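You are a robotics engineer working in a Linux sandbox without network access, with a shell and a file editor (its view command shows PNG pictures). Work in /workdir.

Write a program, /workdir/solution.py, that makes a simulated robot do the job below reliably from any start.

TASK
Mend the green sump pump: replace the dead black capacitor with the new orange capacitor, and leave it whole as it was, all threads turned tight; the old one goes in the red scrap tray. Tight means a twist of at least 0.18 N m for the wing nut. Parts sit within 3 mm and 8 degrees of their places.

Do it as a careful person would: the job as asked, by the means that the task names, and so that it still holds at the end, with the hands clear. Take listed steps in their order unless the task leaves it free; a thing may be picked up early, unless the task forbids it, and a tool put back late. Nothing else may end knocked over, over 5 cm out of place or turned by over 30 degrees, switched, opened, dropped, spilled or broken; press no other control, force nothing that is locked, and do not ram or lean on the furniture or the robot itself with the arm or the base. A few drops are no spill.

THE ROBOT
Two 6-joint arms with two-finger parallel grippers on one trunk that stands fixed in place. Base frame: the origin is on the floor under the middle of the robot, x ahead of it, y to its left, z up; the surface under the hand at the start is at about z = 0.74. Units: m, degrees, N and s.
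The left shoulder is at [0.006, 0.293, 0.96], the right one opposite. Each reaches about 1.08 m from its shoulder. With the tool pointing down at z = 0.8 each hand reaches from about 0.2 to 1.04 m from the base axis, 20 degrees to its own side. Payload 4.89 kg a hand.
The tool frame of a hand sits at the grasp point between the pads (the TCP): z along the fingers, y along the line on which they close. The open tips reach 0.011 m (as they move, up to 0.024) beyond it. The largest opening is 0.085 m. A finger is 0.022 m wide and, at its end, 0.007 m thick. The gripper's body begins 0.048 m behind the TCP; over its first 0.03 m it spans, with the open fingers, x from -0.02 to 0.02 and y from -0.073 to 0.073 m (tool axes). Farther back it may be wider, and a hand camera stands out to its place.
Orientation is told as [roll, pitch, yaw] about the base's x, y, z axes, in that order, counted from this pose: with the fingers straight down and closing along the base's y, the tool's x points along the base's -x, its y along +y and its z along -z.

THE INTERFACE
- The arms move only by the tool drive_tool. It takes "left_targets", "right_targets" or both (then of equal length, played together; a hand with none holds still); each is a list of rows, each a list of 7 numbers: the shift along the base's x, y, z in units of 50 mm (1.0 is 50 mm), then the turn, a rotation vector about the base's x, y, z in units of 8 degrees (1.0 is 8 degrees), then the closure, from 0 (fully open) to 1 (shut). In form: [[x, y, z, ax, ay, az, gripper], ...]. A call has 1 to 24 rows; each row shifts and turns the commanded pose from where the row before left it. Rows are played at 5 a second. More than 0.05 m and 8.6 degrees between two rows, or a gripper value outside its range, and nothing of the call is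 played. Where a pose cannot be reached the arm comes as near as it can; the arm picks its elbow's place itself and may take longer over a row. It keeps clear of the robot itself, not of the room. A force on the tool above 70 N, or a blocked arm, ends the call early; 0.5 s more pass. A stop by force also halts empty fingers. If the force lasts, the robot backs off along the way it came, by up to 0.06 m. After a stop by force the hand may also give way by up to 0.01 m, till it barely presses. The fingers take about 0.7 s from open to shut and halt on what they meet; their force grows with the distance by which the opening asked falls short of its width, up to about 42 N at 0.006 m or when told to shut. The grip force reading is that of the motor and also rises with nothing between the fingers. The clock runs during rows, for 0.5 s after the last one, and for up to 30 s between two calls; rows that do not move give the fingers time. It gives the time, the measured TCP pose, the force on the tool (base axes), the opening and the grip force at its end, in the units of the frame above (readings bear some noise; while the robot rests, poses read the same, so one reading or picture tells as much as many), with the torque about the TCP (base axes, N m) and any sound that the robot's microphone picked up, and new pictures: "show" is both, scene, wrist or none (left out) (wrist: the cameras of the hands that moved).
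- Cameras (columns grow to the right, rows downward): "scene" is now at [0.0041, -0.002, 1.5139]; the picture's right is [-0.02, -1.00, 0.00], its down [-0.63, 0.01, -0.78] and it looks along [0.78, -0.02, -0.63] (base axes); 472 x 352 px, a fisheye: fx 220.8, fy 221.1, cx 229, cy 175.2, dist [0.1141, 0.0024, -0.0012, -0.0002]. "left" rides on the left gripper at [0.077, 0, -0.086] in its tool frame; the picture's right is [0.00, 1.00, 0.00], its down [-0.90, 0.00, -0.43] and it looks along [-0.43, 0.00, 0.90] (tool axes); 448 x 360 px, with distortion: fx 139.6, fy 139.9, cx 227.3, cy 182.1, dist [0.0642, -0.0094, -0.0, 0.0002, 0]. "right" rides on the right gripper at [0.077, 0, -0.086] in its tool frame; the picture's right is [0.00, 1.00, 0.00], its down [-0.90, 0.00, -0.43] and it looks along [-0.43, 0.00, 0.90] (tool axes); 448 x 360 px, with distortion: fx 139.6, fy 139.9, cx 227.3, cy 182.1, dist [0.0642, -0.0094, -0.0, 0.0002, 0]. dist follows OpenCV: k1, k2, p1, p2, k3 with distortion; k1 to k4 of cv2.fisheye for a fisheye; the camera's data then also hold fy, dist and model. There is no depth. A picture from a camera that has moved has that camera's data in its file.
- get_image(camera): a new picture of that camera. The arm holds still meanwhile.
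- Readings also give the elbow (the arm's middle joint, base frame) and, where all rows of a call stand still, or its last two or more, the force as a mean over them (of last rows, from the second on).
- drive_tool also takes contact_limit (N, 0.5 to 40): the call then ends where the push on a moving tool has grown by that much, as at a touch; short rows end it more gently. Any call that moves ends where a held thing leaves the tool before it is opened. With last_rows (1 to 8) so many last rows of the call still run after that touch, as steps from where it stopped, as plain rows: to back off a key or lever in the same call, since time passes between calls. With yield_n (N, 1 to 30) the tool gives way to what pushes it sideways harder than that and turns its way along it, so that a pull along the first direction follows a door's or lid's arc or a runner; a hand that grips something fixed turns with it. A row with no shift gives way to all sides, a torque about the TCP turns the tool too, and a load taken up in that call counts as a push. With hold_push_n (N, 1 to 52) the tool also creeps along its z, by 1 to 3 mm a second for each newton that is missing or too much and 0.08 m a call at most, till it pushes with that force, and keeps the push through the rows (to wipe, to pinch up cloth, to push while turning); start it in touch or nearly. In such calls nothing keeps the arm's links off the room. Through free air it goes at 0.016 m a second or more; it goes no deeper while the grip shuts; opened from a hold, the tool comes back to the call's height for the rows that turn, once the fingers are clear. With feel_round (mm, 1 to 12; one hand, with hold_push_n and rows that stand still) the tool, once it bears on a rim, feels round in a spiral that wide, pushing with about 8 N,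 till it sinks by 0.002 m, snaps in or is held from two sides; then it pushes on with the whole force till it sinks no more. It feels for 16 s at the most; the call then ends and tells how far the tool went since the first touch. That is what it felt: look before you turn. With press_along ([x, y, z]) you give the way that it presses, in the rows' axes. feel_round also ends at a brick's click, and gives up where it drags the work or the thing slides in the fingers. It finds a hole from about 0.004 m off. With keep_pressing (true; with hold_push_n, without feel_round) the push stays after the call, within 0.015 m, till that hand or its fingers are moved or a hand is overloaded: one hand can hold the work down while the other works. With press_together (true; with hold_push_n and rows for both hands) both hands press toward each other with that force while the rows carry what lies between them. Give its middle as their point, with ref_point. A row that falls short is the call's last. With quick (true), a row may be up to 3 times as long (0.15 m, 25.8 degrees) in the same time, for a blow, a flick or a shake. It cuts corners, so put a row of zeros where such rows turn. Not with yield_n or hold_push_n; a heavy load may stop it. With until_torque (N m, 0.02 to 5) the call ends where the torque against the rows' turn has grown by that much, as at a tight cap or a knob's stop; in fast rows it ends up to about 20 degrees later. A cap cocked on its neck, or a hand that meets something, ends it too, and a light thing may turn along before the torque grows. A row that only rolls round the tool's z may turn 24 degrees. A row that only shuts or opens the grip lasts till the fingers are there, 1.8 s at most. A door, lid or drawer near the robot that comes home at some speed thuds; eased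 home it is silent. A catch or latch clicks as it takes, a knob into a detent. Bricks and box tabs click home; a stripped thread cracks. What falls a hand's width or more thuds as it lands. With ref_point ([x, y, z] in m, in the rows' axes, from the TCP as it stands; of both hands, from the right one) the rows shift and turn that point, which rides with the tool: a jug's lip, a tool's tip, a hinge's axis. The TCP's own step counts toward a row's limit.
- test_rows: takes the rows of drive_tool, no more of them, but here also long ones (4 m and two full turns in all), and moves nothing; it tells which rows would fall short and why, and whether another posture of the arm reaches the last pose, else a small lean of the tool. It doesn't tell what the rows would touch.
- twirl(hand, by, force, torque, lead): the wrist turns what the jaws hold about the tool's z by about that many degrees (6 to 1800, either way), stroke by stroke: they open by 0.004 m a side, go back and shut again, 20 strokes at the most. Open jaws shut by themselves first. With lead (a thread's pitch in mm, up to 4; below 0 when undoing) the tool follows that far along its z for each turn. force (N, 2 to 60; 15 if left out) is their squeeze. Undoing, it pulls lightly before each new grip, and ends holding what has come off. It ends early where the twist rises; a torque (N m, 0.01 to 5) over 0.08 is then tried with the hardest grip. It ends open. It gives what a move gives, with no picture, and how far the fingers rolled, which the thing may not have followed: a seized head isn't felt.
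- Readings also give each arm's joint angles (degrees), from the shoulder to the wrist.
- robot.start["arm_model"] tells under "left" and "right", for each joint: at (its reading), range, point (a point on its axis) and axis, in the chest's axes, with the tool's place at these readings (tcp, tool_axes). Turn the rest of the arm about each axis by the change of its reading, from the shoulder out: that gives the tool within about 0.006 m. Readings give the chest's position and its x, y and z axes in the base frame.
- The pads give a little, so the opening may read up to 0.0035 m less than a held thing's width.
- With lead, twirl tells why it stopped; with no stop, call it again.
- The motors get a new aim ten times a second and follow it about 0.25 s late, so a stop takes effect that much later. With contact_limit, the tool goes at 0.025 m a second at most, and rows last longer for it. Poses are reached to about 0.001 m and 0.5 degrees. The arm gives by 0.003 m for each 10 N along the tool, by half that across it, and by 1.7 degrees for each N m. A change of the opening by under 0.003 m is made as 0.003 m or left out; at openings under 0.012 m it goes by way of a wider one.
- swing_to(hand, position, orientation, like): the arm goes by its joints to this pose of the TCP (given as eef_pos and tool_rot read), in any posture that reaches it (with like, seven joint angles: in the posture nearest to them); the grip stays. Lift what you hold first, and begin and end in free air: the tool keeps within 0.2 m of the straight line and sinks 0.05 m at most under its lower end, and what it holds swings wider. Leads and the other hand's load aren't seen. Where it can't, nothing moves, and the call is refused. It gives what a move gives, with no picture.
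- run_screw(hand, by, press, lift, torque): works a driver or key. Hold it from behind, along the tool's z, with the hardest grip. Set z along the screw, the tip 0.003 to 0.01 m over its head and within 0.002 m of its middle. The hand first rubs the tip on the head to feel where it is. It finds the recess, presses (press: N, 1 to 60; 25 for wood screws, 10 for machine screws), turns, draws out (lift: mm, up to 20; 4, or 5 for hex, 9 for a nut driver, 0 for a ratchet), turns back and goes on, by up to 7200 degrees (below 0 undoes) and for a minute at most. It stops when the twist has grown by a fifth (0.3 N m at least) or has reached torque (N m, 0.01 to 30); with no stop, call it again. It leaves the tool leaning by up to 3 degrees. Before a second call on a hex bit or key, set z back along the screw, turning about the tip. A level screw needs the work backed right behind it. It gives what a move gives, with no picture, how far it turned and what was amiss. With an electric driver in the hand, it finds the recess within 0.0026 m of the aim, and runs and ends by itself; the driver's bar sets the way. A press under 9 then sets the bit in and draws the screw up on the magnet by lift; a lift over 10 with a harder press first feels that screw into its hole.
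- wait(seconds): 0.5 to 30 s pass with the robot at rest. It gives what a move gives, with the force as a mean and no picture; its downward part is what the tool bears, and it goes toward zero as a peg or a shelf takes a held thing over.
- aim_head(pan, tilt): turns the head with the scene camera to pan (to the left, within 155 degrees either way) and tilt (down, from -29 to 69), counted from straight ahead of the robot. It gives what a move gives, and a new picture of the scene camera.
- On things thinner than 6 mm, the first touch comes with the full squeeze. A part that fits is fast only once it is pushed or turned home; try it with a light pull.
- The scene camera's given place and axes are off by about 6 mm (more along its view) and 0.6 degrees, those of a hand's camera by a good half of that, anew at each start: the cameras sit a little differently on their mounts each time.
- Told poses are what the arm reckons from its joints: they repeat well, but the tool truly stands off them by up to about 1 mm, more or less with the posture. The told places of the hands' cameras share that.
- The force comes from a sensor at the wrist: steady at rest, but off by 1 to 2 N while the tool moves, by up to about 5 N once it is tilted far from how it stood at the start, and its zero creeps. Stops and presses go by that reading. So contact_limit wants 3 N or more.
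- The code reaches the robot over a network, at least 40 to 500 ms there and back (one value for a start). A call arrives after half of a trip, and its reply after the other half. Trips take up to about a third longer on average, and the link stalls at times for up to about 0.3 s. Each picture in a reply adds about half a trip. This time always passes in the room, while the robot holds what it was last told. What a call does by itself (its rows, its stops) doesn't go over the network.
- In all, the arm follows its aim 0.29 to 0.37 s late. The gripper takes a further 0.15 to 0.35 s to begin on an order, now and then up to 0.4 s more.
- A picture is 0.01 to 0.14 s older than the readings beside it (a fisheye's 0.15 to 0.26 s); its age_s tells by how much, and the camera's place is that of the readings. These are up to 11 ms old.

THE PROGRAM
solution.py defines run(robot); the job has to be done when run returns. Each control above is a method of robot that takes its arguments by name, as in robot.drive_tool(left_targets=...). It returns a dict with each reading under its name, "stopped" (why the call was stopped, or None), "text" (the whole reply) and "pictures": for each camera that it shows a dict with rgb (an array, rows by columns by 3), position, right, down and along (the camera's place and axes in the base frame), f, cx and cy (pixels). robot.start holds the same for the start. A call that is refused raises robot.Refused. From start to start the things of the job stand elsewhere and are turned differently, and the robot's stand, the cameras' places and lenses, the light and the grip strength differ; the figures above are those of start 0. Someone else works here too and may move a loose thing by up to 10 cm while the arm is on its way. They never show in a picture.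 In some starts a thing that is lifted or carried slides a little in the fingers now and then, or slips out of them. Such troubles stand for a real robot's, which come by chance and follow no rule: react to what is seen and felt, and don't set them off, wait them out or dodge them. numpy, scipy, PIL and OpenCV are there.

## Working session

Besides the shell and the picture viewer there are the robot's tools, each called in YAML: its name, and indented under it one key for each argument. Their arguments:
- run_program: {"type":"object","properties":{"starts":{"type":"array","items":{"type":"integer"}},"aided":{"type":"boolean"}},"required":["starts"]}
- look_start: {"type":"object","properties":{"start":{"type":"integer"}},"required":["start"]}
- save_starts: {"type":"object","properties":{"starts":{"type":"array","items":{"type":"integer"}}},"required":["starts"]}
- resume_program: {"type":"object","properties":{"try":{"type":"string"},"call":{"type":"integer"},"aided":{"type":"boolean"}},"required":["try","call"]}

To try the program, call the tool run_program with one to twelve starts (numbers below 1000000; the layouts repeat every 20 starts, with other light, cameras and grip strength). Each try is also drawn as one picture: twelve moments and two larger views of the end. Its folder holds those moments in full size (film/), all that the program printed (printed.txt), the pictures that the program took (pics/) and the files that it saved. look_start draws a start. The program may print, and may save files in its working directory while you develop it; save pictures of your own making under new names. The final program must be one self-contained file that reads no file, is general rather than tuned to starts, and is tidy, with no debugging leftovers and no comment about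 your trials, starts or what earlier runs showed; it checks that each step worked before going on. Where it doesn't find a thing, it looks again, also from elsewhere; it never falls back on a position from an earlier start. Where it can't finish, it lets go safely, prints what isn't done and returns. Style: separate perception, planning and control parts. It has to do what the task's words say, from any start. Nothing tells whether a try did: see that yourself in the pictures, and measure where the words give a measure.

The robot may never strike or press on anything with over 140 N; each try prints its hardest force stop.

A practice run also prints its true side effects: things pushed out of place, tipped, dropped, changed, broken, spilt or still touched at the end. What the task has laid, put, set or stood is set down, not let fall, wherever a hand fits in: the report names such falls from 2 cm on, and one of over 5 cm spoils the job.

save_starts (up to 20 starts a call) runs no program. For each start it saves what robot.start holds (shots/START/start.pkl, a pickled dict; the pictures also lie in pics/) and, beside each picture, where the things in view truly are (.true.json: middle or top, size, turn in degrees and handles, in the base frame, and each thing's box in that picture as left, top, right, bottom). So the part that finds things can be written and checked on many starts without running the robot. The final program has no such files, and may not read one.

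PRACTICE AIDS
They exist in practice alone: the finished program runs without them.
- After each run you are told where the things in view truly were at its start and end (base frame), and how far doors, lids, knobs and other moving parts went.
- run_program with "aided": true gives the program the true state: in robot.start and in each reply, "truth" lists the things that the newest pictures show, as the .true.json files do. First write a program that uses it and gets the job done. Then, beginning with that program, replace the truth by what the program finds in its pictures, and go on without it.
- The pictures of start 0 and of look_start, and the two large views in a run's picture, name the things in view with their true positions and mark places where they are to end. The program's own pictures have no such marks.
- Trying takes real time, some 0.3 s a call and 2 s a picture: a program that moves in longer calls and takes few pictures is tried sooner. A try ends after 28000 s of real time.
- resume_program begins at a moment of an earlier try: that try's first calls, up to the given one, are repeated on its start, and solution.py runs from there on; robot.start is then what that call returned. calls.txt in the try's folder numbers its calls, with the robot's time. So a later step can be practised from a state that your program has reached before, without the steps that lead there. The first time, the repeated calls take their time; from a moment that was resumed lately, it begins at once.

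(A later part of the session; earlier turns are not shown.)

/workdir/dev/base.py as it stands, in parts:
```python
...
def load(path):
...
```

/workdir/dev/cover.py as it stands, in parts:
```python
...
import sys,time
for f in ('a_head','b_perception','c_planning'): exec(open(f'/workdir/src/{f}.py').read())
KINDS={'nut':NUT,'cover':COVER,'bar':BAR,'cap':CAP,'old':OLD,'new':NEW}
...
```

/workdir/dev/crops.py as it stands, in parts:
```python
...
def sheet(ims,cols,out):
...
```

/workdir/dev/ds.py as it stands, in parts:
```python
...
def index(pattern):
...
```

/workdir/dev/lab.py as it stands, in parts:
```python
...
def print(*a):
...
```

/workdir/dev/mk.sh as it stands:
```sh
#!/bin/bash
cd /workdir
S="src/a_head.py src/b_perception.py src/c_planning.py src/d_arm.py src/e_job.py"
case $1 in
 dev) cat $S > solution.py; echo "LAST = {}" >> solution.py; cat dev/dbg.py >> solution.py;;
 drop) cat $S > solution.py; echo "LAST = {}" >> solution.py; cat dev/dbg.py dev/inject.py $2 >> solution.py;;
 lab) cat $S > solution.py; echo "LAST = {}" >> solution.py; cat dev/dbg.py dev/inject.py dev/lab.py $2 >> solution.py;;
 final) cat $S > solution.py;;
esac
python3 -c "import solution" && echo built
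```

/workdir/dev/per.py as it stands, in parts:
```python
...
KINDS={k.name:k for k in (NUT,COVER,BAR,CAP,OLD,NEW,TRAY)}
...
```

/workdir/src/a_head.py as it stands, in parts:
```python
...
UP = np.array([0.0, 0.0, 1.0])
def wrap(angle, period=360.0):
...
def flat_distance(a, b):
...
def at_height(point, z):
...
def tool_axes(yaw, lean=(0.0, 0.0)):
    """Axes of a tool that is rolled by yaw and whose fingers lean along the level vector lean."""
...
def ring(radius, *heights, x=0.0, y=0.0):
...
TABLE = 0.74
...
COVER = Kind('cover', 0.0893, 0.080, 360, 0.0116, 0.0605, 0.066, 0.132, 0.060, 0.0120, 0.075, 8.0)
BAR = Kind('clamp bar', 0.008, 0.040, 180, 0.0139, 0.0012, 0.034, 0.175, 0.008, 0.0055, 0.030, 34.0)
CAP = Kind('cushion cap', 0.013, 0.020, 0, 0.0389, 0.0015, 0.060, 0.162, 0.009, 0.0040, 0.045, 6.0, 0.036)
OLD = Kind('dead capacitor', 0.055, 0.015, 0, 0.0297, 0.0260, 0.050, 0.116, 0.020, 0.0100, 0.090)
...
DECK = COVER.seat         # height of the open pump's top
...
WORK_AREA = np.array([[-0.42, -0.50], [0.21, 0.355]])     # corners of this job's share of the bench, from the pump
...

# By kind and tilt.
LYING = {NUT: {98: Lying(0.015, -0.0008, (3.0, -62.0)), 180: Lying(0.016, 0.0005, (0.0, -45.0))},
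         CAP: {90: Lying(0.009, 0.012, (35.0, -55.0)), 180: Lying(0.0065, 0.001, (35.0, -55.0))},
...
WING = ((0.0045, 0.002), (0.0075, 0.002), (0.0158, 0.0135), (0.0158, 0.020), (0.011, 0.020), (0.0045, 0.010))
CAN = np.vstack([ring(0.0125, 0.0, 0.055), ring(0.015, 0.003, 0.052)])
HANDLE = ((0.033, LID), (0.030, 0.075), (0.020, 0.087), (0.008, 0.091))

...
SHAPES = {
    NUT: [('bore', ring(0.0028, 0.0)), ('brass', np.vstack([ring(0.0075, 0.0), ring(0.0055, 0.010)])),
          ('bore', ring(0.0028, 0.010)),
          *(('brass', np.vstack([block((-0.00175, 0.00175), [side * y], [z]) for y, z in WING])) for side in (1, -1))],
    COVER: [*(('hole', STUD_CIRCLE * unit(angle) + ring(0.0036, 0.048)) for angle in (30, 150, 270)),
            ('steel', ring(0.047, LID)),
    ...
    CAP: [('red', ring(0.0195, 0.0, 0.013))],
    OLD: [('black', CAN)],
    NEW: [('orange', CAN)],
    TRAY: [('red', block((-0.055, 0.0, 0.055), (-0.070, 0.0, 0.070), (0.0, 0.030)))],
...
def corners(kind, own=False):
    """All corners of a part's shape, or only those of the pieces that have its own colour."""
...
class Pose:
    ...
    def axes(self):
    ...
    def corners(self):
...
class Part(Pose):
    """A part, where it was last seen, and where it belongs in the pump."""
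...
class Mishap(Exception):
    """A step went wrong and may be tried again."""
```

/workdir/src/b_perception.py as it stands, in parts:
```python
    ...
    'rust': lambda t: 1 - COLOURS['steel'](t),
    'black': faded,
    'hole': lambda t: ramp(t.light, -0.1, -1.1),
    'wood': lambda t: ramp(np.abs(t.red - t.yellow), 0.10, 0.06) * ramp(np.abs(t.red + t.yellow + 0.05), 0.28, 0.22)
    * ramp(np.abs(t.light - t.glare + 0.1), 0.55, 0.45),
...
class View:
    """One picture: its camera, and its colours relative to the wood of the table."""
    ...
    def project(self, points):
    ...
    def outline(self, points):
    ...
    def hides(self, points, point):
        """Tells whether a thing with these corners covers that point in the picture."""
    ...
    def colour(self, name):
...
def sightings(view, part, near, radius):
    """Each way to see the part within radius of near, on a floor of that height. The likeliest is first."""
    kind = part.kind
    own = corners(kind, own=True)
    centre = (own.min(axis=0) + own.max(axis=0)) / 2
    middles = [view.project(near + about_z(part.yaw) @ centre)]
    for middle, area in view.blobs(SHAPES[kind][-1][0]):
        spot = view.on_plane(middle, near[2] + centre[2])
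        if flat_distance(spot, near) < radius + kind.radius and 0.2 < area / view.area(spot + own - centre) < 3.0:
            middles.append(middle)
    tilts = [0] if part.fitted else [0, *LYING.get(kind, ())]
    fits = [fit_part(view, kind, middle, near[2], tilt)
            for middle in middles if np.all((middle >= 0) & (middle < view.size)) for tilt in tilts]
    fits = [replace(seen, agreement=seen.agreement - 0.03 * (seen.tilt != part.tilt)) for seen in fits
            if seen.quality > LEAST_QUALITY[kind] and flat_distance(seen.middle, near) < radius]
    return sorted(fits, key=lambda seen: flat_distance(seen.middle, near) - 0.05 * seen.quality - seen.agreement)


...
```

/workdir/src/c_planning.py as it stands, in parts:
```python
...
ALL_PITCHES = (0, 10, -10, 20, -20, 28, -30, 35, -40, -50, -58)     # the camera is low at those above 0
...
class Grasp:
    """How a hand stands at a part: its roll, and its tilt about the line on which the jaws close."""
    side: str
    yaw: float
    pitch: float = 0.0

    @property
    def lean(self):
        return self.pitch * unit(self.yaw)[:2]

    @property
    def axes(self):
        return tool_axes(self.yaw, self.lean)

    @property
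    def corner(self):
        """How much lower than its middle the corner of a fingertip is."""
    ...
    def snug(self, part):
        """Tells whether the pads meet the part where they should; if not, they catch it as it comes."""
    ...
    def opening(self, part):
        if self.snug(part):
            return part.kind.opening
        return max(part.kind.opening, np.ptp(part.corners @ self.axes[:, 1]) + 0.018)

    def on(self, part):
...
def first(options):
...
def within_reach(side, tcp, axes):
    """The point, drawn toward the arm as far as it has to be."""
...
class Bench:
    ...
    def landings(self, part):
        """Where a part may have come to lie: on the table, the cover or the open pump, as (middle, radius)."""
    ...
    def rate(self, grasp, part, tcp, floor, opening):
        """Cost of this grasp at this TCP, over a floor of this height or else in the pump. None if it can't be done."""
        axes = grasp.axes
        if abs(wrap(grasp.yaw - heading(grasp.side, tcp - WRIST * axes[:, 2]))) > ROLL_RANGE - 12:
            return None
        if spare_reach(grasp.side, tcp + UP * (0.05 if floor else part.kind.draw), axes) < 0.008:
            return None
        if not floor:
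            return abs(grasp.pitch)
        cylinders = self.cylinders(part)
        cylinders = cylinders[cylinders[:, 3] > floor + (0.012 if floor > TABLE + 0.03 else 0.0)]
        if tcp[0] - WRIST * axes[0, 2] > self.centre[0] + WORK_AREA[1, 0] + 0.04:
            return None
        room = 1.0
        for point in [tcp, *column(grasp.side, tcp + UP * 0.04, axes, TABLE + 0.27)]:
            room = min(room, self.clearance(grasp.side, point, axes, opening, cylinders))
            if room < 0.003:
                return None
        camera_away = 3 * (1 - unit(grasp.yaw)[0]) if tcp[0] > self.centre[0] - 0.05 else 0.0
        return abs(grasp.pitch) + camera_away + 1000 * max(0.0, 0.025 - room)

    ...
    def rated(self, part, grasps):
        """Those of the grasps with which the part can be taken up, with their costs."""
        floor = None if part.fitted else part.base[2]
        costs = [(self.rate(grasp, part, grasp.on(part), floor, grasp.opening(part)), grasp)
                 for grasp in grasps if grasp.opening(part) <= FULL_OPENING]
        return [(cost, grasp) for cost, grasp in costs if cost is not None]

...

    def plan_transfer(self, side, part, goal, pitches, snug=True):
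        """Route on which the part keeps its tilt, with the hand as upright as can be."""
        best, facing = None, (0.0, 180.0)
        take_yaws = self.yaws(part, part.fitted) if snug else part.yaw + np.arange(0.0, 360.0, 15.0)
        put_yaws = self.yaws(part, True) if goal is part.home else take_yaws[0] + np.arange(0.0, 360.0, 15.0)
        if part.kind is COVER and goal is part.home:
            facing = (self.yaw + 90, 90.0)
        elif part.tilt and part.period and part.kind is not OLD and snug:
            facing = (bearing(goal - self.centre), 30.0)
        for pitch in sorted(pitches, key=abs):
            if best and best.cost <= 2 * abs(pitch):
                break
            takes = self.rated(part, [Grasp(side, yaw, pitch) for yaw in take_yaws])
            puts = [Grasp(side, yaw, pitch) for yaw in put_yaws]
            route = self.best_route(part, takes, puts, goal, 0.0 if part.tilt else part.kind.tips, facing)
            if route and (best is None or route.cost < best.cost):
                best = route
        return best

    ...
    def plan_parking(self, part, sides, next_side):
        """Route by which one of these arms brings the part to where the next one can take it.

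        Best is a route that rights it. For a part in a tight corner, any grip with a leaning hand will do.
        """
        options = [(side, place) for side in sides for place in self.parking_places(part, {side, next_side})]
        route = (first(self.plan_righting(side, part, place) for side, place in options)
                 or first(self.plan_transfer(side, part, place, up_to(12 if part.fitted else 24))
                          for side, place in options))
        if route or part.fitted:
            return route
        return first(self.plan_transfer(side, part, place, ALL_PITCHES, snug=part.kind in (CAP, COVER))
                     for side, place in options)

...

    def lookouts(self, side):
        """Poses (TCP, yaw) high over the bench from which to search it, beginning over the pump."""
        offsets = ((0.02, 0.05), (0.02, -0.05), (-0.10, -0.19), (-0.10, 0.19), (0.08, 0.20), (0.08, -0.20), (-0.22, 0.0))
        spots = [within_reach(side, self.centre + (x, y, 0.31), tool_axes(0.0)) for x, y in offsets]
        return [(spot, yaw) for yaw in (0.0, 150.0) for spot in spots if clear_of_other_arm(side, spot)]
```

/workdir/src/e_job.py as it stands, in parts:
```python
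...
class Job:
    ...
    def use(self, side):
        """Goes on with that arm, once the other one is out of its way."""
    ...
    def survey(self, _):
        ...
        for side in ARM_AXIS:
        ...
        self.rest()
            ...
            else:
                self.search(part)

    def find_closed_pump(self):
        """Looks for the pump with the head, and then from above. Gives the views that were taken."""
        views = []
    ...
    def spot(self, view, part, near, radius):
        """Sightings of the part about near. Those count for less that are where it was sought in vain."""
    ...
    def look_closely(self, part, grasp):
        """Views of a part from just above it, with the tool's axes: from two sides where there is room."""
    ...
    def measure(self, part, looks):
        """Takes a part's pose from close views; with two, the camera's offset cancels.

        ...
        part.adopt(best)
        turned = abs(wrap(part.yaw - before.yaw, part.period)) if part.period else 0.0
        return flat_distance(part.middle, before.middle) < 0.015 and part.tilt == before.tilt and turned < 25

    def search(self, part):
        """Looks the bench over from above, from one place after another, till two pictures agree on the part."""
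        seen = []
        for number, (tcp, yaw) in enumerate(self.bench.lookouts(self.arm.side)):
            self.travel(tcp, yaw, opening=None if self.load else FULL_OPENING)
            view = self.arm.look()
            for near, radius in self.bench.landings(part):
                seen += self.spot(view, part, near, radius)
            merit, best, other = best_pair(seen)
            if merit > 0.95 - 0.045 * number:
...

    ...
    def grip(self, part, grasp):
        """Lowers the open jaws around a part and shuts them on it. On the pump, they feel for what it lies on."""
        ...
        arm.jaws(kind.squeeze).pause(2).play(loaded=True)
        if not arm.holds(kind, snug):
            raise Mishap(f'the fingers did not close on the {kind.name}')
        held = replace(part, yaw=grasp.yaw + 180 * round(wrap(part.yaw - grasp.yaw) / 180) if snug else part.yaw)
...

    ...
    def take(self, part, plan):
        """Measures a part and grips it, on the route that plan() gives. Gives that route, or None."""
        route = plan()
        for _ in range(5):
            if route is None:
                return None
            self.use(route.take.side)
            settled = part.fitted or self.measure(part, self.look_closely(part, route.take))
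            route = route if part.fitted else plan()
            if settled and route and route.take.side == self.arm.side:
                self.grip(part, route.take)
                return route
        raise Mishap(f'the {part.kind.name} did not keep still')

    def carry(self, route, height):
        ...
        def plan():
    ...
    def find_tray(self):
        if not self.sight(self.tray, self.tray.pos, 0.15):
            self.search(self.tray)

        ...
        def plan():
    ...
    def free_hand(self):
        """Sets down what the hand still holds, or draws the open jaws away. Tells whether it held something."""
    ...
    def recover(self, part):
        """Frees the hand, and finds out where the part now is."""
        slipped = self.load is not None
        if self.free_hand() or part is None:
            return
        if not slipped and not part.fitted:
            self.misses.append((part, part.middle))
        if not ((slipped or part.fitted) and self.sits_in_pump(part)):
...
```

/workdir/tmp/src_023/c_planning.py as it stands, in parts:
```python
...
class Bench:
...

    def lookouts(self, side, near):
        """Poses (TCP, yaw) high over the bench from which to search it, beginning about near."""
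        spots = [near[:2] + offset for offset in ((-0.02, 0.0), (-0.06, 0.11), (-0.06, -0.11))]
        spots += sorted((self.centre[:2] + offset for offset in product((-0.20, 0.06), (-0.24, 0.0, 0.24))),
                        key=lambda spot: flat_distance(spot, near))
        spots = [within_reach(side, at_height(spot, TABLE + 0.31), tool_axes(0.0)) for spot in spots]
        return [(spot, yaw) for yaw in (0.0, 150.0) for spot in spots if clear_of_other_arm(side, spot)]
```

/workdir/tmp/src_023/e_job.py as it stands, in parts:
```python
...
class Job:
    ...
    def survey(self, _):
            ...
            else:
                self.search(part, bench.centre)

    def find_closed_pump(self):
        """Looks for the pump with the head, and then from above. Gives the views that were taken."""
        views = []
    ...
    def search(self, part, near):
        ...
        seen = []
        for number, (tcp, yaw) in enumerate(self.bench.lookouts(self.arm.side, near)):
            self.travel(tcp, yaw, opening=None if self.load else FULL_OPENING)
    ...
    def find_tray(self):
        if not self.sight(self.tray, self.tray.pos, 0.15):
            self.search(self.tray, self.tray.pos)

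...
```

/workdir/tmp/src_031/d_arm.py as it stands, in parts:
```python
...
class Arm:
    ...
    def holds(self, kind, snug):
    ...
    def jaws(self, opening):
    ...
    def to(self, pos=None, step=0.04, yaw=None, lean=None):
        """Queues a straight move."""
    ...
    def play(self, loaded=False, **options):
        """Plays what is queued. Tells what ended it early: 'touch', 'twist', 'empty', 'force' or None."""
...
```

View /workdir/tmp/v.png

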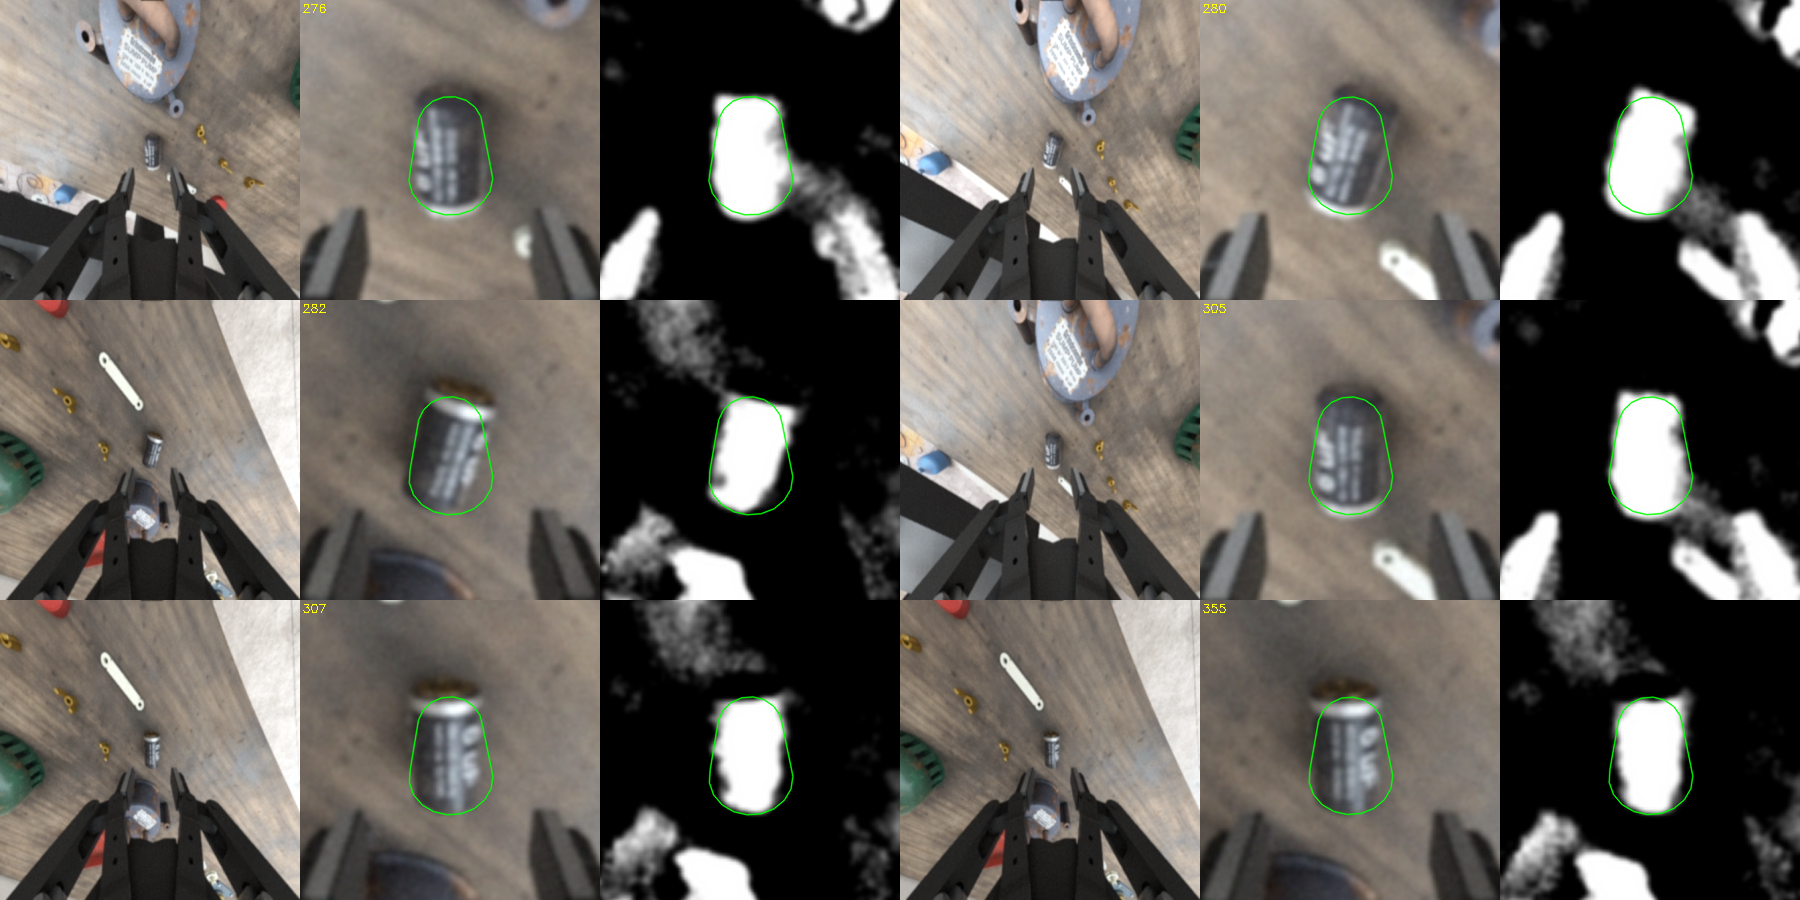

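```bash
cd /workdir && cat > tmp/oldshape.py <<'E'
import sys; sys.path.insert(0,'/workdir/dev')
from per import *
import glob,os
D=[]
for r in ['038_start149','038_start150','038_start151','023_start48']+[os.path.basename(d) for d in glob.glob('/workdir/runs/031_*')]:
    for e in index(r):
        if not e.get('part') or e['part'][0]!='dead capacitor': continue
        c=[t for t in e['truth'] if 'black' in t['name'] and 'centre' in t]
        if not c or c[0]['centre'][2]>0.78: continue
        p=pic(e)
        if np.linalg.norm(np.array(p['position'])-c[0]['centre'])<0.45: D.append((r,e['n'],View(p),c[0]))
print(len(D)); D=D[::2]
for name,sh in [('can',CAN),('a',np.vstack([ring(0.013,0.004,0.052),ring(0.0145,0.006,0.050)])),('b',ring(0.014,0.005,0.051)),('c',ring(0.014,0.004,0.053))]:
    SHAPES[OLD]=[('black',sh)]; res={}
    for r,n,v,t in D:
        mid=np.array(t['centre']); near=at_height(mid,t['foot_top_z'][0] if t['foot_top_z'][0]>0.743 else TABLE)
        S=sightings(v,Part(OLD,tilt=45),near,0.03); k=(t['tilt']>45,np.linalg.norm(v.origin-mid)<0.27)
        a={s.tilt:s.agreement for s in S[::-1]}
        res.setdefault(k,[]).append((a.get(90,0)-a.get(0,0))*(1 if k[0] else -1) if S else np.nan)
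    print(name,{('lying' if k[0] else 'up')+('near' if k[1] else 'far'):(len(x),int(np.isnan(x).sum()),int((np.array(x)<0).sum()),np.round(np.nanpercentile(x,[10,50]),2).tolist()) for k,x in sorted(res.items())})
E
python3 tmp/oldshape.py
```

```text
115
can {'upfar': (9, 0, 2, [-0.01, 0.09]), 'upnear': (13, 0, 0, [0.09, 0.12]), 'lyingfar': (16, 3, 4, [-0.06, 0.05]), 'lyingnear': (20, 0, 14, [-0.15, -0.11])}
a {'upfar': (9, 0, 2, [-0.04, 0.05]), 'upnear': (13, 0, 0, [0.06, 0.09]), 'lyingfar': (16, 3, 3, [-0.0, 0.1]), 'lyingnear': (20, 0, 13, [-0.08, -0.07])}
b {'upfar': (9, 0, 2, [-0.03, 0.04]), 'upnear': (13, 0, 0, [0.07, 0.09]), 'lyingfar': (16, 3, 1, [0.01, 0.11]), 'lyingnear': (20, 0, 13, [-0.09, -0.05])}
c {'upfar': (9, 0, 2, [-0.03, 0.06]), 'upnear': (13, 0, 0, [0.08, 0.11]), 'lyingfar': (16, 3, 3, [-0.02, 0.09]), 'lyingnear': (20, 0, 13, [-0.11, -0.1])}
```

```bash
cd /workdir && python3 dev/story.py 037_start148 384 444 | grep -v -e search | cut -c1-140
```

```text
384 lab/step/pick/take/grip r[478 -162 873] r[0 -0 -87] w65.9 B(477 -161 740 y93 t0) T(488 -161 786 y-88 t0)
385 lab/step/pick/take/grip/lower r[477 -162 824] r[0 -0 -87] w65.9 B(477 -161 740 y93 t0) T(488 -161 786 y-88 t0)
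386 lab/step/pick/take/grip r[477 -162 824] r[0 -0 -87] w11.5 B(477 -161 740 y93 t0) T(489 -161 786 y-87 t0)
387 lab/step/pick/lift r[477 -162 855] r[0 -0 -87] w11.5 B(477 -161 740 y93 t0) T(489 -162 816 y-87 t0)
388 lab/carry r[478 -162 961] r[0 -0 -87] w0.0 F[0 -0 -0] stopped in row 1: the held thing left the tool B(477 -161 740 y93 t0) T(491 -165 7
389 lab/recover/free_hand r[478 -162 961] r[0 -0 -87] w40.0 B(477 -161 740 y93 t0) T(491 -165 786 y-81 t0)
390 lab/recover/free_hand/rise r[478 -162 1001] r[0 -0 -87] w40.0 B(477 -161 740 y93 t0) T(491 -165 786 y-81 t0)
391 lab/recover/sits_in_pump r[746 -30 1065] r[-0 0 90] w65.9 B(746 -30 932 y90 t0) T(491 -165 786 y-81 t0)
392 recover/sits_in_pump/touch_top r[746 -30 1065] r[-0 0 90] w0.0 B(746 -30 932 y90 t0) T(491 -165 786 y-81 t0)
394 r/sits_in_pump/touch_top/lower r[746 -30 980] r[-0 0 90] w0.0 B(746 -30 932 y90 t0) T(491 -165 786 y-81 t0)
395 lab/recover/sits_in_pump/rise r[746 -30 999] r[-0 0 90] w0.0 B(746 -30 932 y90 t0) T(491 -165 786 y-81 t0)
421 ab/step/pick/take/look_closely r[479 -171 873] r[0 0 -80] w65.9 B(479 -171 740 y100 t0) T(491 -165 786 y-81 t0)
423 lab/step/pick/take/grip r[480 -167 873] r[0 0 -80] w65.9 B(480 -167 740 y100 t0) T(491 -165 786 y-81 t0)
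424 lab/step/pick/take/grip/lower r[480 -167 825] r[0 0 -80] w65.9 B(480 -167 740 y100 t0) T(491 -165 786 y-81 t0)
425 lab/step/pick/take/grip r[480 -167 825] r[0 0 -80] w11.5 B(480 -167 740 y100 t0) T(492 -165 786 y-80 t0)
426 lab/step/pick/lift r[480 -167 854] r[0 0 -80] w11.5 B(480 -167 740 y100 t0) T(492 -165 816 y-80 t0)
427 lab/withdraw/free_hand/lift r[480 -167 884] r[0 0 -80] w11.5 B(480 -167 740 y100 t0) T(492 -165 846 y-80 t0)
428 _hand/put_aside/set_down/carry r[476 -160 854] r[0 0 -80] w11.5 B(480 -167 740 y100 t0) T(488 -158 816 y-80 t0)
429 _hand/put_aside/set_down/lower r[476 -160 825] r[0 0 -80] w11.5 F[-0 0 -2] touch B(480 -167 740 y100 t0) T(487 -158 786 y-80 t0)
430 and/put_aside/set_down/release r[476 -160 825] r[0 0 -80] w65.9 B(476 -160 740 y-260 t0) T(487 -158 786 y-80 t0)
431 ut_aside/set_down/release/rise r[476 -160 874] r[0 0 -80] w65.9 B(476 -160 740 y-260 t0) T(487 -158 786 y-80 t0)
432 _hand/put_aside/set_down/sight B(476 -160 740 y-260 t0) T(487 -158 786 y-80 t0)
433 lab/withdraw/free_hand r[476 -160 874] r[0 0 -80] w74.2 B(477 -159 740 y100 t0) T(487 -158 786 y-80 t0)
434 lab/withdraw/free_hand/rise r[475 -160 913] r[0 0 -80] w74.2 B(477 -159 740 y100 t0) T(487 -158 786 y-80 t0)
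435 lab/withdraw/free_hand r[475 -160 913] r[0 0 -80] w82.6 B(477 -159 740 y100 t0) T(487 -158 786 y-80 t0)
436 lab/withdraw/free_hand/rise r[475 -160 954] r[0 0 -80] w82.6 B(477 -159 740 y100 t0) T(487 -158 786 y-80 t0)
437 lab/withdraw/rest r[360 -309 1170] r[0 0 -0] w82.6 B(477 -159 740 y100 t0) T(487 -158 786 y-80 t0)
```

```bash
cd /workdir && python3 - <<'E'
def sub(path,pairs):
    s=open(path).read()
    for a,b in pairs:
        assert s.count(a)==1,(path,a,s.count(a))
        s=s.replace(a,b)
    open(path,'w').write(s)
sub('src/a_head.py',[("OLD: [('black', CAN)],","OLD: [('black', ring(0.014, 0.005, 0.051))],"),
("CAN = np.vstack([ring(0.0125, 0.0, 0.055), ring(0.015, 0.003, 0.052)])\n",""),
("NEW: [('orange', CAN)],","NEW: [('orange', np.vstack([ring(0.0125, 0.0, 0.055), ring(0.015, 0.003, 0.052)]))],"),
("""# By kind and tilt.
LYING = {""","""# By kind and tilt. The dead capacitor looks much the same standing or lying, and this grip suits both.
LYING = {"""),
])
sub('src/b_perception.py',[("""    tilts = [0] if part.fitted else [0, *LYING.get(kind, ())]
""","""    tilts = [0] if part.fitted else list(LYING[OLD]) if kind is OLD else [0, *LYING.get(kind, ())]
""")])
sub('src/c_planning.py',[
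("""    pitch: float = 0.0

    @property
    def lean""","""    pitch: float = 0.0
    tight: bool = False       # for a corner: the jaws open less, and the hand may brush past things

    @property
    def lean"""),
("""        if self.snug(part):
            return part.kind.opening
        return max(part.kind.opening, np.ptp(part.corners @ self.axes[:, 1]) + 0.018)
""","""        if self.snug(part) and not self.tight:
            return part.kind.opening
        return np.ptp(part.corners @ self.axes[:, 1]) + (0.010 if self.tight else 0.020)
"""),
("            if room < 0.003:\n","            if room < (-0.005 if grasp.tight else 0.003):\n"),
("""        return [(cost, grasp) for cost, grasp in costs if cost is not None]""",
"""        return [(cost + 30 * (not grasp.snug(part)), grasp) for cost, grasp in costs if cost is not None]"""),
("def plan_transfer(self, side, part, goal, pitches, snug=True):","def plan_transfer(self, side, part, goal, pitches, snug=True, tight=False):"),
("[Grasp(side, yaw, pitch) for yaw in take_yaws]","[Grasp(side, yaw, pitch, tight) for yaw in take_yaws]"),
("""        return first(self.plan_transfer(side, part, place, ALL_PITCHES, snug=part.kind in (CAP, COVER))
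                     for side, place in options)""","""        return first(self.plan_transfer(side, part, place, ALL_PITCHES, part.kind in (CAP, COVER), tight)
                     for tight in (False, True) for side, place in options)"""),
("""    def lookouts(self, side):
        \"\"\"Poses (TCP, yaw) high over the bench from which to search it, beginning over the pump.\"\"\"
        offsets = ((0.02, 0.05), (0.02, -0.05), (-0.10, -0.19), (-0.10, 0.19), (0.08, 0.20), (0.08, -0.20), (-0.22, 0.0))
        spots = [within_reach(side, self.centre + (x, y, 0.31), tool_axes(0.0)) for x, y in offsets]
""","""    def lookouts(self, side, near):
        \"\"\"Poses (TCP, yaw) high over the bench from which to search it, beginning over near.\"\"\"
        offsets = ((0.02, 0.0), (-0.10, -0.19), (-0.10, 0.19), (0.08, 0.20), (0.08, -0.20), (-0.22, 0.0))
        spots = [near[:2] + (0.0, y) for y in (0.05, -0.05)] + [self.centre[:2] + offset for offset in offsets]
        spots = [within_reach(side, at_height(spot, TABLE + 0.31), tool_axes(0.0)) for spot in spots]
"""),
])
sub('src/e_job.py',[
("""            else:
                self.search(part)

    def find_closed""","""            else:
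                self.search(part, bench.centre)

    def find_closed"""),
("""        turned = abs(wrap(part.yaw - before.yaw, part.period)) if part.period else 0.0""","""        turned = abs(wrap(part.yaw - before.yaw, 180)) if part.period else 0.0"""),
("""    def search(self, part):
        \"\"\"Looks the bench over from above, from one place after another, till two pictures agree on the part.\"\"\"""","""    def search(self, part, near):
        \"\"\"Looks the bench over from above, beginning at near, till two pictures agree on the part.\"\"\""""),
("self.bench.lookouts(self.arm.side)","self.bench.lookouts(self.arm.side, near)"),
("""            for near, radius in self.bench.landings(part):
                seen += self.spot(view, part, near, radius)
""","""            for landing in self.bench.landings(part):
                seen += self.spot(view, part, *landing)
"""),
("            self.search(self.tray)","            self.search(self.tray, self.tray.pos)"),
("""        slipped = self.load is not None
        if self.free_hand() or part is None:
            return
""","""        slipped = self.load is not None
        if self.free_hand() or part is None:
            return
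        near = self.arm.pos if slipped else part.middle
"""),
("            self.search(part)\n","            self.search(part, near)\n"),
("""        for _ in range(5):
            if route is None:
                return None
            self.use(route.take.side)
            settled = part.fitted or self.measure(part, self.look_closely(part, route.take))
            route = route if part.fitted else plan()
            if settled and route and route.take.side == self.arm.side:
                self.grip(part, route.take)
                return route
        raise Mishap(f'the {part.kind.name} did not keep still')
""","""        for _ in range(3):
            if route is None or part.fitted:
                break
            self.use(route.take.side)
            settled = self.measure(part, self.look_closely(part, route.take))
            route = plan()
            if settled and route and route.take.side == self.arm.side:
                break
        if route:
            self.use(route.take.side)
            self.grip(part, route.take)
        return route
"""),
("""        if not arm.holds(kind, snug):
            raise""","""        if kind is BAR and snug and abs(arm.width - BAR.height) < 0.002:
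            arm.jaws(0.02).to(arm.aim + UP * 0.009).to(arm.aim + arm.axes[:, 1] * 0.016, 0.004).play(contact_limit=8.0)
            raise Mishap('the clamp bar stood on its edge, and was tipped over')
        if not arm.holds(kind, snug):
            raise"""),
])
E
grep -n "CAN" src/*.py; dev/mk.sh lab dev/lab_old.py
```

```text
built
```

```bash
cd /workdir && cat > dev/sub.py <<'E'
def sub(path,pairs):
    path='/workdir/src/'+{'a':'a_head','b':'b_perception','c':'c_planning','d':'d_arm','e':'e_job'}[path]+'.py'
    s=open(path).read()
    for a,b in pairs:
        assert s.count(a)==1,(path,a,s.count(a))
        s=s.replace(a,b)
    open(path,'w').write(s)
E
cd dev && python3 - <<'E'
from sub import sub
sub('a',[("OLD: [('black', ring(0.014, 0.005, 0.051))],","OLD: [('any', ring(0.015, -0.002, 0.058)), ('black', ring(0.014, 0.005, 0.051))],")])
sub('b',[("    'black': faded,\n","    'black': faded,\n    'any': lambda t: np.full(t.red.shape, 0.5),\n")])
E
cd .. && sed -i "s/ring(0.015, -0.002, 0.058)/ring(0.015, 0.0, 0.060)/" src/a_head.py && dev/mk.sh lab dev/lab_old.py
```

```text
built
```

run_program:
  starts: [149,151,152,153]
  aided: true

```text
start 149: the program ran to its end; ended at 501 s after 186 calls; force stops 0; side effects: sump cap dead was dropped, not set down; picture: runs/039_start149/film.png
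truly, at the start (base frame, m): new orange capacitor middle [0.595, -0.087, 0.767], turned 150.0 degrees; sump pump cover middle [0.757, 0.02, 0.918], turned -90.0 degrees; wing nut middle [0.813, 0.02, 0.93], turned -90.0 degrees; wing nut middle [0.711, 0.079, 0.93], turned -90.0 degrees; wing nut middle [0.711, -0.039, 0.93], turned -90.0 degrees; red scrap tray top [0.808, 0.201, 0.744], turned -85.0 degrees; casing tube middle [0.755, 0.43, 0.809], turned -90.0 degrees; green sump pump middle [0.753, 0.008, 0.836], turned -90.0 degrees
truly, at the end (base frame, m): new orange capacitor middle [0.595, -0.087, 0.767], turned 150.0 degrees; red cushion cap middle [0.565, 0.22, 0.746], turned -75.0 degrees; sump pump cover middle [0.456, 0.11, 0.786], turned -90.0 degrees; clamp bar middle [0.515, -0.03, 0.744], turned -90.0 degrees; wing nut middle [0.564, 0.05, 0.75], turned 71.0 degrees; wing nut middle [0.585, 0.139, 0.75], turned 50.0 degrees; wing nut middle [0.645, 0.2, 0.75], turned -50.0 degrees; dead black capacitor middle [0.833, 0.205, 0.759], turned -136.0 degrees; red scrap tray top [0.808, 0.201, 0.744], turned -85.0 degrees
old n159 ? b0 ok +10  
old n171 [9,19,2] t90 e9 b90 FAIL in tray +10 t90

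start 151: the program ran to its end; ended at 574 s after 195 calls; force stops 0; side effects: sump cap dead was dropped, not set down; picture: runs/039_start151/film.png
truly, at the start (base frame, m): new orange capacitor middle [0.739, -0.133, 0.767], turned -141.0 degrees; sump pump cover middle [0.657, 0.02, 0.918], turned -90.0 degrees; wing nut middle [0.713, 0.02, 0.93], turned -90.0 degrees; wing nut middle [0.611, 0.079, 0.93], turned -90.0 degrees; wing nut middle [0.611, -0.039, 0.93], turned -90.0 degrees; red scrap tray top [0.733, 0.256, 0.744], turned -119.0 degrees; casing tube middle [0.655, 0.43, 0.809], turned -90.0 degrees
truly, at the end (base frame, m): new orange capacitor middle [0.739, -0.133, 0.767], turned -141.0 degrees; red cushion cap middle [0.385, 0.0, 0.746], turned -75.0 degrees; sump pump cover middle [0.536, 0.27, 0.786], turned -90.0 degrees; clamp bar middle [0.385, 0.109, 0.744], turned -90.0 degrees; wing nut middle [0.464, 0.059, 0.75], turned 74.0 degrees; wing nut middle [0.485, 0.139, 0.75], turned 53.0 degrees; wing nut middle [0.465, -0.02, 0.75], turned -48.0 degrees; dead black capacitor middle [0.732, 0.256, 0.771], turned -167.0 degrees; red scrap tray top [0.733, 0.256, 0.744], turned -119.0 degrees
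old n163 ? b0 ok +11  
old n176 [9,24,3] t0 e21 b90 FAIL in tray +14

start 152: the program ran to its end; ended at 565 s after 192 calls; force stops 0; side effects: sump cap dead was dropped, not set down; picture: runs/039_start152/film.png
truly, at the start (base frame, m): new orange capacitor middle [0.864, -0.07, 0.767], turned 19.0 degrees; sump pump cover middle [0.707, -0.08, 0.918], turned -90.0 degrees; wing nut middle [0.661, -0.021, 0.93], turned -90.0 degrees; wing nut middle [0.661, -0.139, 0.93], turned -90.0 degrees; red scrap tray top [0.61, 0.089, 0.744], turned -89.0 degrees
truly, at the end (base frame, m): new orange capacitor middle [0.864, -0.07, 0.767], turned 19.0 degrees; red cushion cap middle [0.514, -0.27, 0.746], turned -155.0 degrees; sump pump cover middle [0.647, -0.28, 0.786], turned -90.0 degrees; clamp bar middle [0.435, -0.16, 0.744], turned -90.0 degrees; wing nut middle [0.515, -0.109, 0.75], turned -68.0 degrees; wing nut middle [0.527, -0.188, 0.75], turned 50.0 degrees; wing nut middle [0.514, -0.03, 0.75], turned -48.0 degrees; dead black capacitor middle [0.61, 0.101, 0.771], turned -66.0 degrees; red scrap tray top [0.61, 0.089, 0.744], turned -89.0 degrees
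old n151 [-8,18,3] t0 e394 b90 FAIL in tray +37  fingers met something@174

start 153: the program ran to its end; ended at 596 s after 207 calls; force stops 0; side effects: sump cap dead was dropped, not set down; picture: runs/039_start153/film.png
truly, at the start (base frame, m): new orange capacitor middle [0.828, -0.053, 0.767], turned 32.0 degrees; sump pump cover middle [0.707, -0.13, 0.918], turned -90.0 degrees; wing nut middle [0.763, -0.13, 0.93], turned -90.0 degrees; wing nut middle [0.661, -0.071, 0.93], turned -90.0 degrees; wing nut middle [0.661, -0.189, 0.93], turned -90.0 degrees; red scrap tray top [0.593, 0.101, 0.744], turned -110.0 degrees; casing tube middle [0.705, 0.28, 0.809], turned -90.0 degrees; red scrap tray middle [0.593, 0.101, 0.755], turned -110.0 degrees; green sump pump middle [0.703, -0.142, 0.836], turned -90.0 degrees
truly, at the end (base frame, m): new orange capacitor middle [0.828, -0.053, 0.767], turned 32.0 degrees; red cushion cap middle [0.515, -0.32, 0.746], turned -150.0 degrees; sump pump cover middle [0.647, -0.33, 0.786], turned -90.0 degrees; clamp bar middle [0.435, -0.21, 0.744], turned -90.0 degrees; wing nut middle [0.515, -0.16, 0.75], turned -58.0 degrees; wing nut middle [0.526, -0.239, 0.75], turned 52.0 degrees; wing nut middle [0.515, -0.08, 0.75], turned -48.0 degrees; dead black capacitor middle [0.565, 0.138, 0.759], turned -55.0 degrees; red scrap tray top [0.594, 0.105, 0.744], turned -108.0 degrees
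old n149 [-4,10,3] t0 e14 b90 ok +17  
old n168 [-11,12,2] t90 e6 b90 ok +20 t90 
old n190 [-13,27,2] t90 e5 b90 FAIL in tray +11 t90
```

```bash
cd /workdir && python3 dev/story.py 039_start152 150 188 | cut -c1-140; cat > dev/srch.py <<'E'
"""python3 dev/srch.py run a b : redo the search pictures of calls a..b with the current source"""
import sys; sys.path.insert(0,'/workdir/dev')
from per import *
exec(open('/workdir/src/c_planning.py').read())
run=sys.argv[1]; a,b=int(sys.argv[2]),int(sys.argv[3]); ims=[]
for e in index(run):
    if not a<=e['n']<=b or not e.get('part'): continue
    p=pic(e); v=View(p); kind=KINDS[e['part'][0]]; im=np.ascontiguousarray(p['rgb']).copy()
    S=sightings(v,Part(kind),np.array([0.65,0,TABLE]),0.6)
    for s in S[:5]:
        cv2.polylines(im,[np.int32(v.outline(s.corners))],True,(0,255,0),1); u=v.project(s.middle)
        cv2.putText(im,f'{s.agreement:.2f}/{s.quality:.2f}',(int(u[0])+8,int(u[1])),0,0.4,(255,255,0),1)
    cv2.putText(im,str(e['n']),(4,14),0,0.5,(255,255,0),1); ims.append(im)
sheet(ims,3,'/workdir/tmp/v.png')
E
python3 dev/srch.py 039_start152 152 173
```

```text
150 lab r[695 -79 999] r[-0 0 -90] w29.5 B(695 -80 856 y90 t0)
151 lab/carry r[613 95 958] r[-0 0 -90] w0.0 F[-0 -0 0] stopped in row 1: the held thing left the tool B(695 -80 856 y90 t0)
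152 lab/recover/free_hand r[613 95 958] r[-0 0 -90] w40.0 B(695 -80 856 y90 t0)
153 lab/recover/free_hand/rise r[613 95 999] r[-0 0 -90] w40.0 B(695 -80 856 y90 t0)
154 lab/recover/sits_in_pump r[695 -80 975] r[0 0 90] w50.0 B(695 -80 876 y90 t0)
155 recover/sits_in_pump/touch_top r[695 -80 974] r[0 0 90] w0.0 B(695 -80 876 y90 t0)
156 r/sits_in_pump/touch_top/lower r[695 -79 930] r[0 0 90] w0.0 B(695 -80 876 y90 t0)
157 lab/recover/sits_in_pump/rise r[695 -79 950] r[0 0 90] w0.0 B(695 -80 876 y90 t0)
164 lab/recover/search r[595 -269 1050] r[0 0 0] w85.3 B(695 -80 876 y90 t0) T(610 101 771 y-66 t0)
170 ab/step/pick/take/look_closely r[825 -269 839] r[0 -0 66] w50.0 B(813 -294 755 y66 t90)
173 lab/step/pick/take/grip r[894 -198 840] r[-0 -0 44] w50.4 B(873 -218 755 y44 t90)
174 lab/step/pick/take/grip/lower r[894 -198 836] r[-0 -0 44] w50.4 F[0 -0 -0] touch B(873 -218 755 y44 t90)
175 lab/recover/free_hand r[894 -198 836] r[-0 -0 44] w58.0 B(873 -218 755 y44 t90)
176 lab/recover/free_hand/rise r[894 -199 876] r[-0 -0 44] w58.3 B(873 -218 755 y44 t90)
187 lab/recover/search r[738 93 1050] r[-0 0 0] w85.3 B(873 -218 755 y44 t90) T(610 101 771 y-66 t0)
```

View /workdir/tmp/v.png

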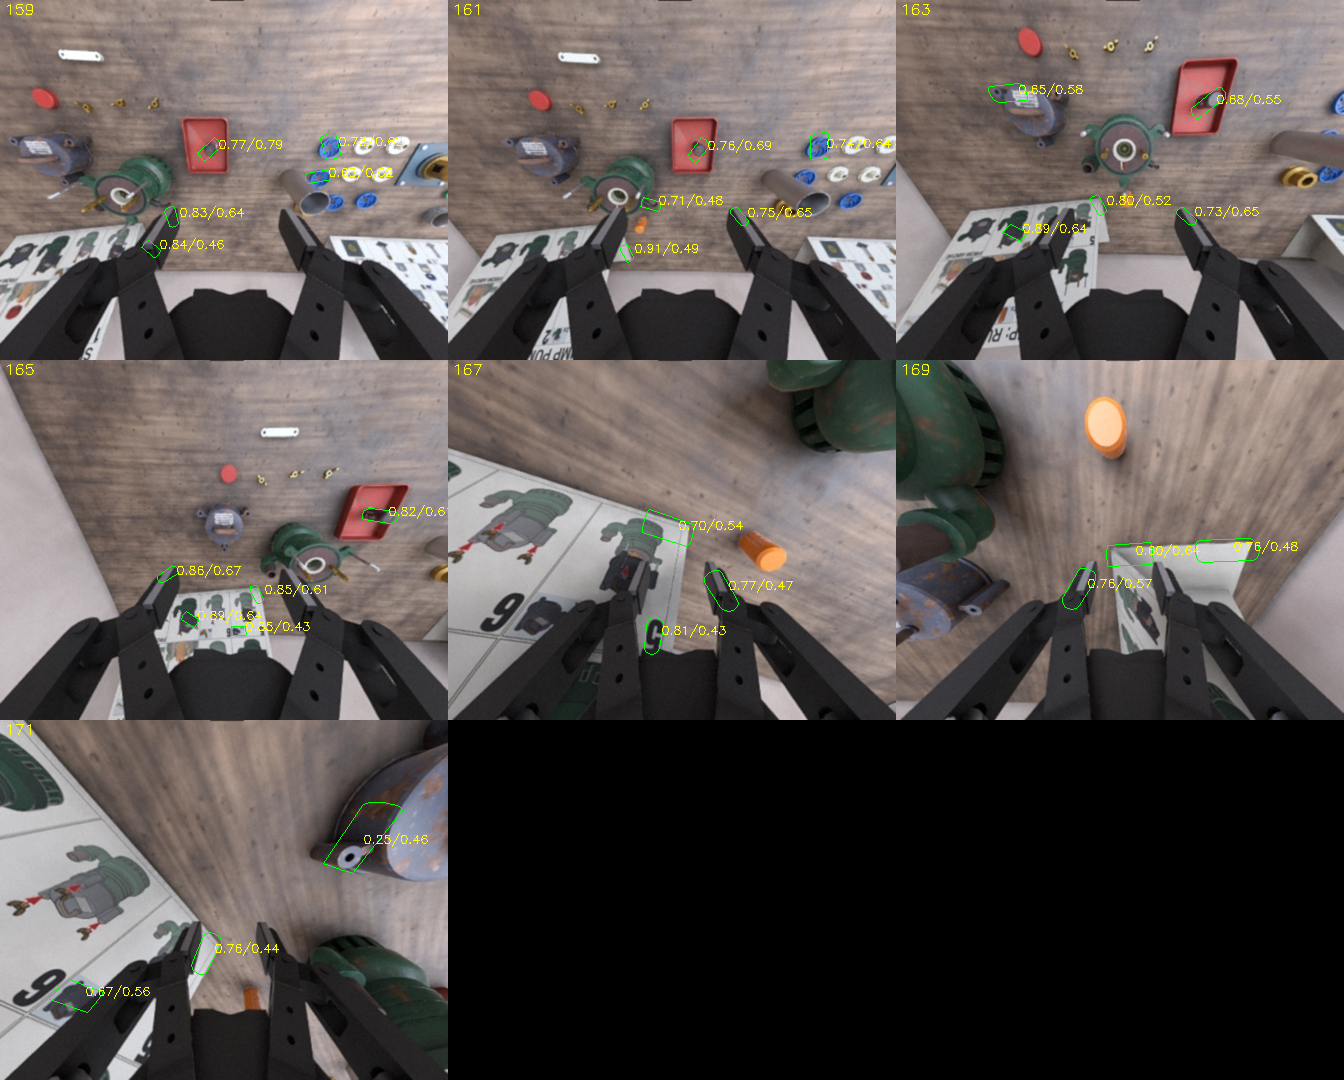

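```bash
cd /workdir/dev && python3 - <<'E'
from sub import sub
sub('b',[("""    tilts = [0] if part.fitted else list(LYING[OLD]) if kind is OLD else [0, *LYING.get(kind, ())]
""","""    tilts = [0] if part.fitted else [0, *LYING.get(kind, ())]
""")])
E
cd .. && cat > tmp/oldcue.py <<'E'
import sys; sys.path.insert(0,'/workdir/dev')
from per import *
import glob,os,pickle
R=[]
for r in ['038_start149','038_start150','038_start151','023_start48','039_start149','039_start151','039_start152','039_start153']:
    L=pickle.load(open(f'/workdir/runs/{r}/log.pkl','rb')); C=[t for e in L[:12] for t in e.get('truth',[]) if 'cover' in t['name']][0]['centre']; C=np.array([C[0]-0.012,C[1],TABLE])
    D=[e for e in index(r) if e.get('part') and e['part'][0]=='dead capacitor']
    for e in D[::max(1,len(D)//12)]:
        c=[t for t in e['truth'] if 'black' in t['name'] and 'centre' in t]
        if not c: continue
        v=View(pic(e)); kept=[]
        for s in sightings(v,Part(OLD),C+(-0.1,-0.07,0),0.55):
            o=(s.middle-C)[:2]
            if not np.all((o>WORK_AREA[0])&(o<WORK_AREA[1])) or s.agreement<0.6 or any(flat_distance(s.middle,k)<0.02 for k in kept): continue
            kept.append(s.middle)
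            if v.hides(C+ring(0.058,0,DECK),s.base): continue
            m=cv2.fillConvexPoly(np.zeros(v.size[::-1],np.uint8),np.int32(np.rint(v.outline(s.pos+corners(OLD,True)@s.axes.T))),1)>0
            if not m.any(): continue
            gap=cv2.distanceTransform((~m).astype(np.uint8),cv2.DIST_L2,3); w=np.sqrt(m.sum())
            ar=(gap>0.25*w)&(gap<0.6*w)
            warm=1-v.colour('black')[ar].mean()
            R.append((flat_distance(s.middle,c[0]['centre'])<0.025,v.tones.light[m].mean(),warm,s.agreement,s.quality,r,e['n']))
pickle.dump(R,open('/workdir/tmp/oldcue.pkl','wb'))
for k in (True,False):
    A=np.array([x[1:5] for x in R if x[0]==k]); print(k,len(A)); print(np.round(np.percentile(A,[0,5,25,50,75,95,100],axis=0).T,2))
T=np.array([x[1:5] for x in R if x[0]]);F=np.array([x[1:5] for x in R if not x[0]])
for l in (0.1,0.3,9):
  for w in (0.6,0.7,0.75,0.8): print(l,w,((T[:,0]<l)&(T[:,1]>w)).sum(),((F[:,0]<l)&(F[:,1]>w)).sum(),end=' | ')
E
python3 tmp/oldcue.py
```

```text
True 58
[[-0.63 -0.59 -0.4  -0.23 -0.16 -0.04  0.01]
 [ 0.87  0.89  0.95  0.97  0.99  1.    1.  ]
 [ 0.62  0.72  0.84  0.89  0.93  0.96  0.99]
 [ 0.44  0.54  0.66  0.74  0.8   0.86  0.88]]
False 123
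[[-0.82 -0.64 -0.36  0.01  0.11  0.27  0.35]
 [ 0.75  0.83  0.93  0.96  0.99  1.    1.  ]
 [ 0.61  0.62  0.72  0.78  0.85  0.9   0.93]
 [ 0.42  0.43  0.46  0.53  0.6   0.68  0.73]]
0.1 0.6 58 90 | 0.1 0.7 58 90 | 0.1 0.75 58 89 | 0.1 0.8 58 86 | 0.3 0.6 58 120 | 0.3 0.7 58 120 | 0.3 0.75 58 119 | 0.3 0.8 58 116 | 9 0.6 58 123 | 9 0.7 58 123 | 9 0.75 58 122 | 9 0.8 58 119 | 
```

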